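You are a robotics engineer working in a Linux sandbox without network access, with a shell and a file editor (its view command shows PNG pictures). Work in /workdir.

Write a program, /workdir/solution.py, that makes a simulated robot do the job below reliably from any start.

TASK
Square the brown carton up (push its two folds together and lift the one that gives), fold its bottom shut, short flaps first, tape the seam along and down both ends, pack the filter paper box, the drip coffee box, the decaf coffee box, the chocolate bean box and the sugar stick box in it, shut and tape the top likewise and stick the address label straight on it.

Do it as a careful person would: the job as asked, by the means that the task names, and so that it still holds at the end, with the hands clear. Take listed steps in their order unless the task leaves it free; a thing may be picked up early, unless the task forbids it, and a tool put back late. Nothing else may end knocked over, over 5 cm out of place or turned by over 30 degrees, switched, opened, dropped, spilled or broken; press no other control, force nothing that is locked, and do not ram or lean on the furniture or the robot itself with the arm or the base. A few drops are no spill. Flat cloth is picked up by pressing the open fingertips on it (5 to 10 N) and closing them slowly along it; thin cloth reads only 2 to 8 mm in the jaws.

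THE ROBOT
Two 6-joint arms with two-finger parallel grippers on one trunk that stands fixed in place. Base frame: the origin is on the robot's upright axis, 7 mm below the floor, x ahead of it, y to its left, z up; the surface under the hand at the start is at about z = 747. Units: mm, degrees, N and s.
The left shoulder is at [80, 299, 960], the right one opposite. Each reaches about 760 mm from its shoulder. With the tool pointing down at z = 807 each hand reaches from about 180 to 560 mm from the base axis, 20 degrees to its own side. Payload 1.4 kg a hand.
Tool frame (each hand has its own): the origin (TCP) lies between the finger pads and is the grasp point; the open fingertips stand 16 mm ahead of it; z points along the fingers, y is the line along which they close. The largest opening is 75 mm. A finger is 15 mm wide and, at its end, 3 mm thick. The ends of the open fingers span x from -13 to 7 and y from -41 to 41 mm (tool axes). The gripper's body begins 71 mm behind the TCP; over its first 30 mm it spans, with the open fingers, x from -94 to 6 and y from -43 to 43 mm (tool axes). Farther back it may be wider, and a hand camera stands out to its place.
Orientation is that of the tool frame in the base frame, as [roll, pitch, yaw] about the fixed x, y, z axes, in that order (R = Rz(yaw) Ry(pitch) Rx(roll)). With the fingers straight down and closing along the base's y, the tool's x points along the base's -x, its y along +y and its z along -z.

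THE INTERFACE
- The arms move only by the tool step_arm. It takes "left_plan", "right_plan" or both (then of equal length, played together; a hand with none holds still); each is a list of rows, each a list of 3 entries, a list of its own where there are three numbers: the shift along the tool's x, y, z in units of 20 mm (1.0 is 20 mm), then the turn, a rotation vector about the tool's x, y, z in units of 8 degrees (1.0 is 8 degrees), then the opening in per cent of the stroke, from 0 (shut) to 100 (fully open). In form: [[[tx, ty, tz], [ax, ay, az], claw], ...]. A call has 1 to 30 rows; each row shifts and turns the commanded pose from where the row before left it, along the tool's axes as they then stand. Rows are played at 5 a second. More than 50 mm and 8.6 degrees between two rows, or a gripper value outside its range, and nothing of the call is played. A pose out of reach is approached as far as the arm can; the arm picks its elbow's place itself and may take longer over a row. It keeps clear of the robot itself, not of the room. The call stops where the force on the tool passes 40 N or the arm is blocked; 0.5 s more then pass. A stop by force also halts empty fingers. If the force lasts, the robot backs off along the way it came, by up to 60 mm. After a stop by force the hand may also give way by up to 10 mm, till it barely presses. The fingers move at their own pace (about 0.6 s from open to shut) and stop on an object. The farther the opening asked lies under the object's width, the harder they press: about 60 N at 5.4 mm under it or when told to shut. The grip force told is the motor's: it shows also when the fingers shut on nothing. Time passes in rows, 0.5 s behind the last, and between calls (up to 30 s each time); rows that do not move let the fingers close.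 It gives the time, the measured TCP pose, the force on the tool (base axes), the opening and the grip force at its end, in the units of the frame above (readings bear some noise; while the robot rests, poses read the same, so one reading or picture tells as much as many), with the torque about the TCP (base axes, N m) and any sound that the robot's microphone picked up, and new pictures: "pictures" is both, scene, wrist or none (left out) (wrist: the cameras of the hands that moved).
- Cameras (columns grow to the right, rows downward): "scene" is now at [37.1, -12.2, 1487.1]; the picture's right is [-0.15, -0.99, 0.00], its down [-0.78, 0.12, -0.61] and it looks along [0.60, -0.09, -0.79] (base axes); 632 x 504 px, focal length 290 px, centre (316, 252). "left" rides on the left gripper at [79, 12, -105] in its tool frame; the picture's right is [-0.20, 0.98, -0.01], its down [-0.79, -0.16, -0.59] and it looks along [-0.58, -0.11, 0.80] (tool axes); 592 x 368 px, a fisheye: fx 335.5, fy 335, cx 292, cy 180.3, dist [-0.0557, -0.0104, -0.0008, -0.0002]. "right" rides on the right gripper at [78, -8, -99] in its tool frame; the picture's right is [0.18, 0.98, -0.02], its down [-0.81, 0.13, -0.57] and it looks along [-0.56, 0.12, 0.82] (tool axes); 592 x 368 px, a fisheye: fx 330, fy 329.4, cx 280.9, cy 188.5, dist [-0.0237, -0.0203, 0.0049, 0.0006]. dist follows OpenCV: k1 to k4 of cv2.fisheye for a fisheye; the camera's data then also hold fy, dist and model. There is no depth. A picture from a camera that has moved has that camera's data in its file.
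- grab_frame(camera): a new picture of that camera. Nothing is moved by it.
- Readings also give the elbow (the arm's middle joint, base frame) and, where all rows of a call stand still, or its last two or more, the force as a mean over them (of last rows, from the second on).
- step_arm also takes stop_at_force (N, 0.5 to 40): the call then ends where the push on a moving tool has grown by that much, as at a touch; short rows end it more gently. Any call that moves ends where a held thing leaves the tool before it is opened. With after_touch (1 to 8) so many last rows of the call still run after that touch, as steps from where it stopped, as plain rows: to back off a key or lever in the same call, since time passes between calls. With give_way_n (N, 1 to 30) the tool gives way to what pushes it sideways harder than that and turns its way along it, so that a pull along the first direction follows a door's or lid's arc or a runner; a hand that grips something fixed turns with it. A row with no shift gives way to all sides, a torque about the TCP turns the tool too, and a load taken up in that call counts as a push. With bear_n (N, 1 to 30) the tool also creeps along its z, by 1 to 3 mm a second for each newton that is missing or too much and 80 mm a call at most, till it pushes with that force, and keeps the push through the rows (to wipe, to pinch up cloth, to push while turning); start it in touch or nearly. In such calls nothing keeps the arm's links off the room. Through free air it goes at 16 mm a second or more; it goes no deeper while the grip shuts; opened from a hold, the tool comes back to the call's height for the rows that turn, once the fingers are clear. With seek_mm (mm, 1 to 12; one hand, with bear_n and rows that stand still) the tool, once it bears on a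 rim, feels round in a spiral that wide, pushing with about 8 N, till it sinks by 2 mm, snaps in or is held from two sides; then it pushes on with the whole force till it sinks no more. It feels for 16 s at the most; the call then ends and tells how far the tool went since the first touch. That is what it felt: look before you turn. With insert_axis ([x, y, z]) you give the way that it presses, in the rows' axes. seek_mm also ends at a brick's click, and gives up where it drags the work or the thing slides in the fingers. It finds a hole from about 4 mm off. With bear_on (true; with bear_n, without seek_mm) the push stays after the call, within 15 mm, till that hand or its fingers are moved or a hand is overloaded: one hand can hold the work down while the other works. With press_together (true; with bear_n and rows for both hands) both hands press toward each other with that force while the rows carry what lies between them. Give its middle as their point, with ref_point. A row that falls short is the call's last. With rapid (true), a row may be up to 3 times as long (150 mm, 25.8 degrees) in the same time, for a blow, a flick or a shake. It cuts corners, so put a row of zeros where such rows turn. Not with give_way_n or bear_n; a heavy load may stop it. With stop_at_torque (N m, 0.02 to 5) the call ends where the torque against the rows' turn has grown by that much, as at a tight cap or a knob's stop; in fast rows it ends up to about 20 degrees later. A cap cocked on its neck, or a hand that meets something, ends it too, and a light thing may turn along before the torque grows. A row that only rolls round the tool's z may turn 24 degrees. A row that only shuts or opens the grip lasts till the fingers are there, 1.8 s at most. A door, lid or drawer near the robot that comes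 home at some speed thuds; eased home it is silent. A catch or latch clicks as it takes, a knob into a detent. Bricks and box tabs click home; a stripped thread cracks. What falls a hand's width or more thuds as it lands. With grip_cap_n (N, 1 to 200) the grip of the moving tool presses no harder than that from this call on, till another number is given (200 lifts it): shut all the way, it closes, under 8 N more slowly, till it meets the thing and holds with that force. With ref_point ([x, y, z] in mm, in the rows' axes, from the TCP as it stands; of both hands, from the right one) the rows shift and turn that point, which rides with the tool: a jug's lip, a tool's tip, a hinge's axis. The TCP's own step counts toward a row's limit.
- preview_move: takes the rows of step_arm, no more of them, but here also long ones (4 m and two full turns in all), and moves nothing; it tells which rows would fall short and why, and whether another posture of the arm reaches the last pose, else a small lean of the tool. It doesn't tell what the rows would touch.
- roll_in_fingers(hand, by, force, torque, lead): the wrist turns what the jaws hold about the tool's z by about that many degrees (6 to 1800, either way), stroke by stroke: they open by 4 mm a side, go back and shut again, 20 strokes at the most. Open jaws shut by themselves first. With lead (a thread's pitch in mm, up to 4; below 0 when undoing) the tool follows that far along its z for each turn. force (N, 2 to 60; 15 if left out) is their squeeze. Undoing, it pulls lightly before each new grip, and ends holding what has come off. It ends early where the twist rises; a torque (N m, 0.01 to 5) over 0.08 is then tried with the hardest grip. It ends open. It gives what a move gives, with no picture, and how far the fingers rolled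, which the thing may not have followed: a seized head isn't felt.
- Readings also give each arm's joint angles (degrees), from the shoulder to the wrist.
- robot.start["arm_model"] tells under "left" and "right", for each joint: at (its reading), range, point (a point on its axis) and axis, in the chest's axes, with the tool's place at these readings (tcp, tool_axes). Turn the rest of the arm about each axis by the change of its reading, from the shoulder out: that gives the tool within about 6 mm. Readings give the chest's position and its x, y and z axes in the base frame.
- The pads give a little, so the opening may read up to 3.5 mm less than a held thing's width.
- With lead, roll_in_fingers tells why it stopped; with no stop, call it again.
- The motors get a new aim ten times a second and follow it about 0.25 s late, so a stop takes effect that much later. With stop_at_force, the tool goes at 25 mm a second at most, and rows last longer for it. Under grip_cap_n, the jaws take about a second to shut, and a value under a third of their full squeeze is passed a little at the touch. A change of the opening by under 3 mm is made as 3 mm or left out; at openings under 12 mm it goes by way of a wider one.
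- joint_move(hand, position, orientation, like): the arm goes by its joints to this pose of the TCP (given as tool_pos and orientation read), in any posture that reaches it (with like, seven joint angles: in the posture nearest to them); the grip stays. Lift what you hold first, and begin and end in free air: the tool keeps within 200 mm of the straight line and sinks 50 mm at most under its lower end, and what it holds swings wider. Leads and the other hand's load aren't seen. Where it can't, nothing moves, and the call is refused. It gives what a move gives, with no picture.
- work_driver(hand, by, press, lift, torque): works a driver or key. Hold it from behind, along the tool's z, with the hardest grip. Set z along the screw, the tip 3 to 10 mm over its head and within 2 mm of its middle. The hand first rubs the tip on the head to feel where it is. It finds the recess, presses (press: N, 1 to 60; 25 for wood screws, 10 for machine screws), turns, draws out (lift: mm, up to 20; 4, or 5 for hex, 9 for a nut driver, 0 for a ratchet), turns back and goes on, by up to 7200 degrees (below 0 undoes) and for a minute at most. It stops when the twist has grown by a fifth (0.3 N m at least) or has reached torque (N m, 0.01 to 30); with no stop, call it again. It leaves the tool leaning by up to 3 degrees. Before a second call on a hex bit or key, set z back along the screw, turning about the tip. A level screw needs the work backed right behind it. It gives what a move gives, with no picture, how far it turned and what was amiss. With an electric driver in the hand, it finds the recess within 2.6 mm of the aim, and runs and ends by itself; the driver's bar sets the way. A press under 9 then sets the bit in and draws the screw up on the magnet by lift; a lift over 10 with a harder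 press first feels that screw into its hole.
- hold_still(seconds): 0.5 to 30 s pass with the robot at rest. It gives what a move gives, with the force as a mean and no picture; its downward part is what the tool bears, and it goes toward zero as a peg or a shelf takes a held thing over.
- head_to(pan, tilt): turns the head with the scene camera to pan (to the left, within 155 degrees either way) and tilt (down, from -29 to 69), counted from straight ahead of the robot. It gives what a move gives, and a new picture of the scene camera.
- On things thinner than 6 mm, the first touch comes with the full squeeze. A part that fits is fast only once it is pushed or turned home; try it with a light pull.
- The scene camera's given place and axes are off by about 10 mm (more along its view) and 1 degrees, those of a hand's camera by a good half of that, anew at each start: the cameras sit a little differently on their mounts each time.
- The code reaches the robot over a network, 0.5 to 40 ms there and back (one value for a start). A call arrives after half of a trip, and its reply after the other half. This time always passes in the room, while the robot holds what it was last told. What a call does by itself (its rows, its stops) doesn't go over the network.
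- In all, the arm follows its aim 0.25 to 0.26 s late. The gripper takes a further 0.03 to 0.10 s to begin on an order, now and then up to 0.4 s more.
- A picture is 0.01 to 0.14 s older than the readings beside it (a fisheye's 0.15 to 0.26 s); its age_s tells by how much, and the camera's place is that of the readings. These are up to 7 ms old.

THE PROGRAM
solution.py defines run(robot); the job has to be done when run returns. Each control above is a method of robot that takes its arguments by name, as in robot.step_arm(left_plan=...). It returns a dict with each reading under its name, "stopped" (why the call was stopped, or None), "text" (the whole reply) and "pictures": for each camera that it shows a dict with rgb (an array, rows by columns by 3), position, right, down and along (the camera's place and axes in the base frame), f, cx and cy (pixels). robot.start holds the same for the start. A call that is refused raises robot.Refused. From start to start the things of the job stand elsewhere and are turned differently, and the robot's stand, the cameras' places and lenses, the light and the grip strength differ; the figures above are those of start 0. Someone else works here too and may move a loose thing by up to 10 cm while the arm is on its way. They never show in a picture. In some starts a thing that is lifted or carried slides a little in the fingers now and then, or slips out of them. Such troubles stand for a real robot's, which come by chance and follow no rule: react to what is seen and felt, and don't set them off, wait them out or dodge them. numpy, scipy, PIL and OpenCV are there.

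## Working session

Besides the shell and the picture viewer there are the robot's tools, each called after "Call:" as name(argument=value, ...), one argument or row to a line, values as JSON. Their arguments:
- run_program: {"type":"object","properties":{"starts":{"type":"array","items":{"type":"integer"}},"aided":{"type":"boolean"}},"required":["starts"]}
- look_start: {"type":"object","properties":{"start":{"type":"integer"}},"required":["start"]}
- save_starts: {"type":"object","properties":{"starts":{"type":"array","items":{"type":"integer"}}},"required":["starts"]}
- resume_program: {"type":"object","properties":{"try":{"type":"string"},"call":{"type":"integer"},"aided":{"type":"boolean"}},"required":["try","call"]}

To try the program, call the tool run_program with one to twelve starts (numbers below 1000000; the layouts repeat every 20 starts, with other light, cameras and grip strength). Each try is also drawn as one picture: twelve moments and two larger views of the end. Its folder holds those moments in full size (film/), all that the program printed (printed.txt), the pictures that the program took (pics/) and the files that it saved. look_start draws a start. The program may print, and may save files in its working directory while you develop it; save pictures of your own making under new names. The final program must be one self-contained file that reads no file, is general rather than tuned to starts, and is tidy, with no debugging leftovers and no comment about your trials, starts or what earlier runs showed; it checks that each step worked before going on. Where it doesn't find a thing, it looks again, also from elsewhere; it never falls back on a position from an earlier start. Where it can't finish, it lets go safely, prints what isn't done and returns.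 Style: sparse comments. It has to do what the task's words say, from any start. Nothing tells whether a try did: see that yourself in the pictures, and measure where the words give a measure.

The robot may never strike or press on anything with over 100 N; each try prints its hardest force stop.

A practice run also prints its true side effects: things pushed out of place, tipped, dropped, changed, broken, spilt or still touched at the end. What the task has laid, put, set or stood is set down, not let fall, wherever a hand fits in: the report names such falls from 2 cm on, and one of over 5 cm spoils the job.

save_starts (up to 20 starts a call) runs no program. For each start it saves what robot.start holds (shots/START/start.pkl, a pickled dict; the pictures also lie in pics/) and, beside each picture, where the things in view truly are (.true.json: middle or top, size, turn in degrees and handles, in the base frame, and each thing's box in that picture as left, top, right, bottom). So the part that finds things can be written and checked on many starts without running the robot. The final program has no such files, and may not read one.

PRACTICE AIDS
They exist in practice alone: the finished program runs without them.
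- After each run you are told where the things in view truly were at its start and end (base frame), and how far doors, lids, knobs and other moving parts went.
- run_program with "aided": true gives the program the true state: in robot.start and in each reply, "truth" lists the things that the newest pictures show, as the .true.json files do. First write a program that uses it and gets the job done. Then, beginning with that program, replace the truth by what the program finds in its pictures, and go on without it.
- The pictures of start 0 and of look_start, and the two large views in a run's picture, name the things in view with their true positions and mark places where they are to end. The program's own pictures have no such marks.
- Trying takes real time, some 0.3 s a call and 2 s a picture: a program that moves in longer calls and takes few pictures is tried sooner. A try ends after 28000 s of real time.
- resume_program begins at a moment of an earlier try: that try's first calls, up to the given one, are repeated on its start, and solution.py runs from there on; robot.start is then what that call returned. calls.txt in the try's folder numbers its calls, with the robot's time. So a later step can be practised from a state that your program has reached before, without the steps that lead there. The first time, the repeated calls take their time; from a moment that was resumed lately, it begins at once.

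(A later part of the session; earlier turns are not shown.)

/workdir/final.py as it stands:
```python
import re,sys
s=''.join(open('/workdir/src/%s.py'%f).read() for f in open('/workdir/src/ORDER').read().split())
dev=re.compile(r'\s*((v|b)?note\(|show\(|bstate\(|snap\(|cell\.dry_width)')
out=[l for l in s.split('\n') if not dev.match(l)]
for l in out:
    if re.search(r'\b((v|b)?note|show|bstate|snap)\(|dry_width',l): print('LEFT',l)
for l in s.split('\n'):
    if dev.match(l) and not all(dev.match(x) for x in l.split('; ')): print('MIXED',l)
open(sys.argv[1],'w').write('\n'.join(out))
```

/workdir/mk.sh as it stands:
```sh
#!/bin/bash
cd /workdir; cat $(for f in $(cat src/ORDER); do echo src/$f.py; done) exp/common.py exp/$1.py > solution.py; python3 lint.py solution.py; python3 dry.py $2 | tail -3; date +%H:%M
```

```bash
cd /workdir && cat src/fold.py
```

```text
SQUARED_AT = (410, 90, 8)
CREASE = (10, 20, 26, 30, 34, 38, 44, 52, 62, 75)


def squaring_stage(flat, v, angle, force=0, off=0, dip=None):
    """Fingertips at the two folds when the carton has opened by angle; the right fold is the one that rises."""
    shift = v[0] * np.interp(angle, (30, 90), (0, 1))
    left = vec(v[1], LONG / 2 - 1.5 + shift + off, np.interp(angle, (20, 45, 75), (0, 4, 10)))
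    right = vec(v[1], shift - LONG / 2 - off, 1) + rx(-angle) @ vec(0, -150, 0)
    push = force * flat[:3, :3] @ (unit(left - right) if dip is None else rx(-dip)[:, 1])
    leans = (rx(-35) @ ry(-v[2]) @ rz(v[3]),
             rx(np.interp(angle, (20, 90), (-18, v[4]))) @ ry(-np.interp(angle, (30, 135), v[5:7])) @ rz(v[7]))
    return {h: Goal(flat @ tip(p, R @ DOWN), 0, f) for h, p, R, f in zip(HANDS, (left, right), leans, (-push * (1, 1, 0), push))}


def squaring_plan(cell, flat):
    solids, fist, others = cell.solids("carton", "table"), hand_balls(0), cell.solids("carton", "table", "trunk")
    usual = vec(np.clip(SQUARED_AT[1] - flat[1, 3], -130, 0), 0, 10, 0, -35, 15, 25, 0)

    def score(v):
        stages = [squaring_stage(flat, v, 0, off=13)] + [squaring_stage(flat, v, a) for a in (45, 90, 136)]
        poses = [(h, s[h].T) for s in stages[:3] for h in HANDS] + [("right", stages[3]["right"].T)]
        poses += [(h, raised(stages[0][h].T, 50)) for h in HANDS]
        value = min([15, cell.apart(stages[2])] + [ease(h, T, fist, solids) for h, T in poses])
        value = min(value, others.room(Carton(flat @ pose((0, v[0], 0))).block.balls(60)) - 20)
        return value - np.dot(np.abs(v - usual), (0.01, 0.08, 0.04, 0.02, 0.06, 0.04, 0.04, 0.04))

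    return search(score, (-200, -25, -5, -30, -35, -5, 5, -30), (40, 25, 35, 30, -15, 35, 50, 30), 14.9, 40, [usual])


def squaring_spot(cell):
    """A place for the flat carton with room for a hand between it and the tape gun, turned to suit the right arm."""
    places = (spot(cell, *SQUARED_AT) @ pose((0, y, 0), rz((y - 20) / 12)) for y in range(20, 200, 10))
    return best_of(places, lambda flat: Solids(cell.blocks["gun"]).room(flat_block(flat).balls(20)), 55)


def dragging_touch(cell, hand, places):
    balls, solids = hand_balls(40)[8:], cell.solids("carton")
    usual = vec(0, 110 * side(hand) - 75, -20 * side(hand), 10)

    def touch(v):
        return tip((*v[:2], 11), slant(v[2], v[3], v[2])) @ pose((-7, 0, 0))

    def score(v):
        poses = [raised(P @ touch(v), z) for P in places for z in (0, 30)]
        return min([20, cell.inland(poses[0][:3, 3]) - 10] + [ease(hand, T, balls, solids) for T in poses]) - np.abs(v - usual).sum() / 30

    return touch(search(score, usual - (110, 40, 40, 5), usual + (110, 60, 40, 35), 19, 60, [usual])[1])


def drag_flat(cell, goal, force=8):
    start = cell.flat
    touches = {h: dragging_touch(cell, h, (start, goal)) for h in HANDS}

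    def stage(share, z=0, press=0, pull=0):
        return {h: Goal(raised(blend(start, goal, share) @ H, z), 40, pull * unit((goal @ H - start @ H)[:3, 3]) - press * UP)
                for h, H in touches.items()}

    for h in HANDS:
        cell.travel(h, stage(0, 30)[h].T, 40)
    confirm_carton(cell)
    together(cell, [stage(0), stage(0, 0, force)] + [stage(s, 0, force, 0.3 * force) for s in (0, 0.25, 0.5, 0.75, 1)], speed=45, dwell=2)
    show(cell, 'dragged')
    together(cell, [stage(1, 0, force), stage(1), stage(1, 30)], speed=60)
    cell.flat, cell.blocks["carton"] = goal, [flat_block(goal)]


def square_up(cell):
    flat = cell.flat
    value, v = squaring_plan(cell, flat)
    note('square', round(value), v.round())
    if value < -3:
        raise Trouble("the hands cannot get at the carton's folds")
    start = squaring_stage(flat, v, 0, off=13)
    for h in HANDS:
        cell.travel(h, raised(start[h].T, 50), 0)
    confirm_carton(cell)
    cell.settle(*HANDS)
    cell.move({h: [g.T, Goal(g.T, push=-3 * UP)] for h, g in start.items()}, speed=60, dwell=2)
    floor = {h: cell.at(h)[2, 3] - start[h].T[2, 3] + (h == "right") for h in HANDS}

    def stage(*a, **kw):
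        goals = squaring_stage(flat, v, *a, **kw)
        for h in HANDS:
            goals[h].T = raised(goals[h].T, floor[h])
        return goals

    def span_after(*steps):
        together(cell, [stage(*a) for a in steps], speed=35, dwell=2)
        show(cell, 'open')
        return gap(*(cell.at(h) @ pose((0, 0, 16)) for h in HANDS))[0]

    shut = span_after((0, 0), (0, 7), (10, 9), (10, 12))
    for force in (16, 21) * cell.loosened + (27, 31, 35):
        span_after((10, force))
        if span_after((15, 0.85 * force), (22, min(20, 0.8 * force)), (30, min(15, 0.75 * force))) < shut - 7:
            cell.loosened = True
            break
    else:
        together(cell, [stage(*a) for a in ((10, 9), (0, 7), (0, 0), (0, 0, 13))], speed=35)
        raise Trouble("the carton does not open")
    together(cell, [stage(*a) for a in ((45, 10), (60, 7), (75, 5), (90, 4))], speed=40)
    cell.move({"right": stage(95, 7, dip=72)["right"]}, dwell=2)
    cell.move({"left": [stage(90, off=3)["left"], raised(stage(90, off=30)["left"].T, 50)]}, speed=60)
    set_carton(cell, Carton(flat @ pose((0, v[0], 0))))
    cell.rest("left")
    cell.move({"right": [stage(*a, dip=75)["right"] for a in ((110, 6), (120, 5), (130, 4.5), (136, 4))]}, speed=40, dwell=50)
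    show(cell, 'over', 'right')
    back = [stage(*a, dip=75)["right"] for a in ((125, 2), (110, 1), (100, 0))]
    cell.move({"right": back + [raised(back[-1].T, 35)]}, speed=40)


def spring(angle):
    """The force that it takes to fold a long flap this far; it eases once the crease has broken."""
    return np.interp(angle, (0, 10, 20, 30, 45, 75, 90), (0, 3, 4.5, 6, 6, 5, 6))


def flap_stroke(cell, hand, bearing, touch, width, style, last, usual, low, high, beside=()):
    """A function that gives the goal for pushing a flap at some angle; style(v, angle) turns the hand."""
    hinge, solids, balls = cell.carton.hinge(bearing), cell.solids("carton"), hand_balls(width)

    def goal(v, angle, force=0):
        face = hinge @ pose((0, 0, 0), ry(-angle))
        return Goal(tip(apply(face, touch), cell.carton.place[:3, :3] @ style(v, angle)), width, -force * face[:3, 0])

    def score(v):
        room = [ease(hand, goal(v, a).T, balls, solids) for a in np.linspace(-25, last, 5)]
        room += [cell.apart({hand: goal(v, a, spring(a)), other(hand): mate}) + 10 for a, mate in beside]
        return min(25, *room) - np.abs(v - usual).sum() / 10

    value, v = search(score, low, high, 24.9, 20, [usual])
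    note('flap', bearing, round(value), v.round())
    if value < 0:
        raise Trouble("the %s hand cannot get at the carton's flap" % hand)
    return lambda *a: goal(v, *a)


def short_stroke(cell, hand, last):
    """While the carton is loose, the hands push a little toward its sharp corners, against its spring."""
    def style(v, angle):
        tilt, lean = np.interp(angle, (45, 110, 170), (81, 35, 12)), np.interp(angle, (35, 110), v[:2])
        return rx(-side(hand) * tilt) @ ry(-lean) @ axes(-UP, x=(0, side(hand), 0)) @ rz(v[2])

    touch = (6, 11 * (cell.carton.flaps[0, 0] < 45), 55)
    return flap_stroke(cell, hand, 90 * side(hand), touch, 0, style, last, (16, 12, 0), (5, -5, -20), (21, 14, 20))


def long_strokes(cell):
    """The right hand's two fingertips keep the carton from turning; they are level enough not to skid."""
    def near(v, angle):
        return ry(-np.interp(angle, (60, 90), v)) @ DOWN

    def far(v, angle):
        return ry(np.interp(angle, (0, 90), v[:2])) @ axes(rx(-v[2]) @ -UP, x=(0, 1, 0)) @ rz(v[3])

    right = flap_stroke(cell, "right", 180, (3, 5, 58), 70, near, 92, (80, 60), (77, 40), (82, 70))
    beside = [(a, right(b, spring(b))) for a, b in ((-18, -18), (25, 25), (70, 92), (92, 92))]
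    return right, flap_stroke(cell, "left", 0, (5, 0, 58), 0, far, 92, (-8, 15, 50, 0), (-10, -5, 30, -30), (5, 20, 60, 30), beside)


def push_flaps(cell, strokes, *steps, **kw):
    cell.move({h: [stroke(*step) for step in steps] for h, stroke in strokes.items()}, **kw)


def fold_short_flaps(cell, last):
    strokes = {h: short_stroke(cell, h, last) for h in HANDS}
    for h in HANDS:
        cell.travel(h, strokes[h](-22).T, 0)
    confirm_carton(cell)
    cell.settle(*HANDS)
    push_flaps(cell, strokes, (0,), *[(a, min(5, 1 + a / 25)) for a in np.linspace(15, last, 9)], speed=45, dwell=25)
    show(cell, 'short')
    folded = all(gap(cell.at(h), cell.aim(h))[0] < 22 for h in HANDS)
    push_flaps(cell, strokes, (last - 20, 2), *[(a,) for a in np.linspace(last - 45, -25, 5)], speed=70)
    cell.carton.flaps[cell.carton.turns // 2, 0] = min(90, 0.58 * last)
    cell.rest()
    see_carton(cell)
    return folded


def crease(cell, strokes, angles, steady=lambda push: {}):
    """Folds long flaps step by step, pushing harder where a fingertip lags, lest it slide down to the hinge."""
    extra, hinge = {h: np.zeros(3) for h in strokes}, cell.carton.place[:3, 1]
    for angle in angles:
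        extra = {h: 0.7 * force for h, force in extra.items()}
        for _ in range(5):
            goals = {h: stroke(angle, spring(angle)) for h, stroke in strokes.items()}
            goals = {h: Goal(g.T, g.width, g.push[:3] + extra[h]) for h, g in goals.items()}
            cell.move({**goals, **steady(sum(g.push[:3] for g in goals.values()) * (1, 1, 0))}, speed=40, dwell=1)
            lags = {h: np.cross(hinge, np.cross((g.T - cell.at(h))[:3, 3], hinge)) for h, g in goals.items()}
            show(cell, '>a%d x%s lag[]' % (angle, np.ravel([e[::2] for e in extra.values()])))
            extra = {h: np.clip(extra[h] + 0.12 * (lags[h] - np.clip(lags[h], -3, 3)), -4, 4) for h in strokes}
            if max(map(np.linalg.norm, lags.values())) < 8:
                break


def tuck_short_flaps(cell, near):
    """The short flaps spring up: the left hand's sloping edge holds both down till the near long flap covers them."""
    rim, solids, fist = cell.carton.rim, cell.solids("carton"), hand_balls(0)

    def sole(v, z):
        return rim @ pose((np.interp(z, (48, 66), (26, 12)), 0, z), rz(v[0]) @ ry(-v[1])) @ tip((0, -58, 0), axes(rx(-38.3) @ -UP, x=(0, -1, 0)))

    v = search(lambda v: min([20] + [ease("left", sole(v, z), fist, solids) for z in (0, 95)]) - np.abs(v).sum() / 4,
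               (-12, -5), (12, 8), 19.9, 20, [(0, 0)])[1]
    cell.travel("left", sole(v, 95), 0)
    confirm_carton(cell)
    cell.settle(*HANDS)
    cell.move({"left": [sole(v, 66), sole(v, 48), Goal(sole(v, 20), push=-3 * UP), Goal(sole(v, -3), push=-9 * UP)]}, speed=40, dwell=2)
    show(cell, 'sole')
    if cell.at("left")[2, 3] > cell.aim("left")[2, 3] + 12:
        cell.move({"left": [sole(v, 48), sole(v, 95)]}, speed=30)
        raise Trouble("the short flaps do not go down")
    cell.move({"right": near(0)}, speed=40)
    crease(cell, {"right": near}, (10, 20, 27, 33, 42, 50), lambda push: {"left": Goal(sole(v, -3), push=-9 * UP - 0.6 * push)})
    show(cell, 'near50')
    cell.move({"right": near(32, 2.5), "left": Goal(sole(v, -3), push=-6 * UP)}, speed=40)
    cell.go("left", sole(v, 95), speed=60)
    show(cell, 'out')


def reach_long_flaps(cell):
    near, far = long_strokes(cell)
    for h, stroke in (("right", near), ("left", far)):
        cell.travel(h, stroke(-18).T, stroke(-18).width)
    confirm_carton(cell)
    cell.settle(*HANDS)
    cell.move({"right": near(0), "left": far(0)}, speed=40)
    return near, far


def press_long_flaps(cell, near, far):
    """The far flap may snap out from under its fingertip, which then goes back over its edge and starts afresh."""
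    end = cell.carton.turns // 2
    for _ in range(3):
        if cell.creased[end]:
            crease(cell, {"left": far}, CREASE, lambda push: {"right": Goal(near(92).T, push=-12 * UP - 0.8 * push)})
        cell.move({"right": near(92, 7), "left": far(92, 7)}, dwell=30)
        show(cell, 'long')
        down = {h: np.all(np.abs(cell.at(h) - cell.aim(h))[:3, 3] < (19, 19, 8)) for h in HANDS}
        cell.creased[end] = down["right"]
        if down["left"] or not down["right"]:
            break
        cell.move({"left": [raised(cell.at("left"), 80), raised(far(-18).T, 35), far(-18), far(0)]}, speed=50)
    push_flaps(cell, {"right": near, "left": far}, (70, 2), (45,), (15,), (-18,), speed=70)
    if not all(down.values()):
        raise Trouble("the long flaps do not fold")
    cell.carton.flaps[end, 1] = 55
    set_carton(cell, cell.carton)


def crease_bottom(cell):
    if cell.carton.flaps[0, 0] < 45:
        fold_short_flaps(cell, 45)
        if abs(cell.carton.shear) > 15:
            raise Trouble("the carton has gone askew")
        for _ in range(3):
            folded = fold_short_flaps(cell, 170)
            to_bench(cell, FOLDING)
            if folded:
                break
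    near, far = reach_long_flaps(cell)
    crease(cell, {"right": near, "left": far}, CREASE)
    return near, far


def crease_top(cell):
    fold_short_flaps(cell, 102)
    near, far = long_strokes(cell)
    cell.travel("right", near(-18).T, near(-18).width)
    tuck_short_flaps(cell, near)
    cell.travel("left", far(-18).T, 0)
    show(cell, 'near')
    cell.move({"left": far(0)}, speed=40)
    crease(cell, {"left": far, "right": lambda angle, force: near(30 + 0.7 * angle, force)}, CREASE)
    show(cell, 'both')
    return near, far


def fold_flaps(cell):
    to_bench(cell, FOLDING)
    end = cell.carton.turns // 2
    if cell.creased[end]:
        near, far = reach_long_flaps(cell)
        push_flaps(cell, {"right": near}, (25,), (50, 1), (70, 3), (92, 7), speed=40)
    else:
        near, far = (crease_bottom, crease_top)[end](cell)
    press_long_flaps(cell, near, far)
```

```bash
cd /workdir && ./mk.sh full 2 | tail -2; sed -i '1i """Squares up a flat carton, folds and tapes its bottom, packs five boxes, shuts and tapes its top and labels it.\n\nLengths are in mm, angles in degrees, forces in N; poses are 4 x 4 matrices in the base frame."""' src/kin.py && python3 final.py solution.py && python3 lint.py solution.py all; wc solution.py; head -8 solution.py; rm -rf old/src_092; cp -r src old/src_092
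```

```text
dry ok
19:19
unused ['run']
  2808  16794 129368 solution.py
"""Squares up a flat carton, folds and tapes its bottom, packs five boxes, shuts and tapes its top and labels it.

Lengths are in mm, angles in degrees, forces in N; poses are 4 x 4 matrices in the base frame."""
import copy
import itertools
import math
import re
```

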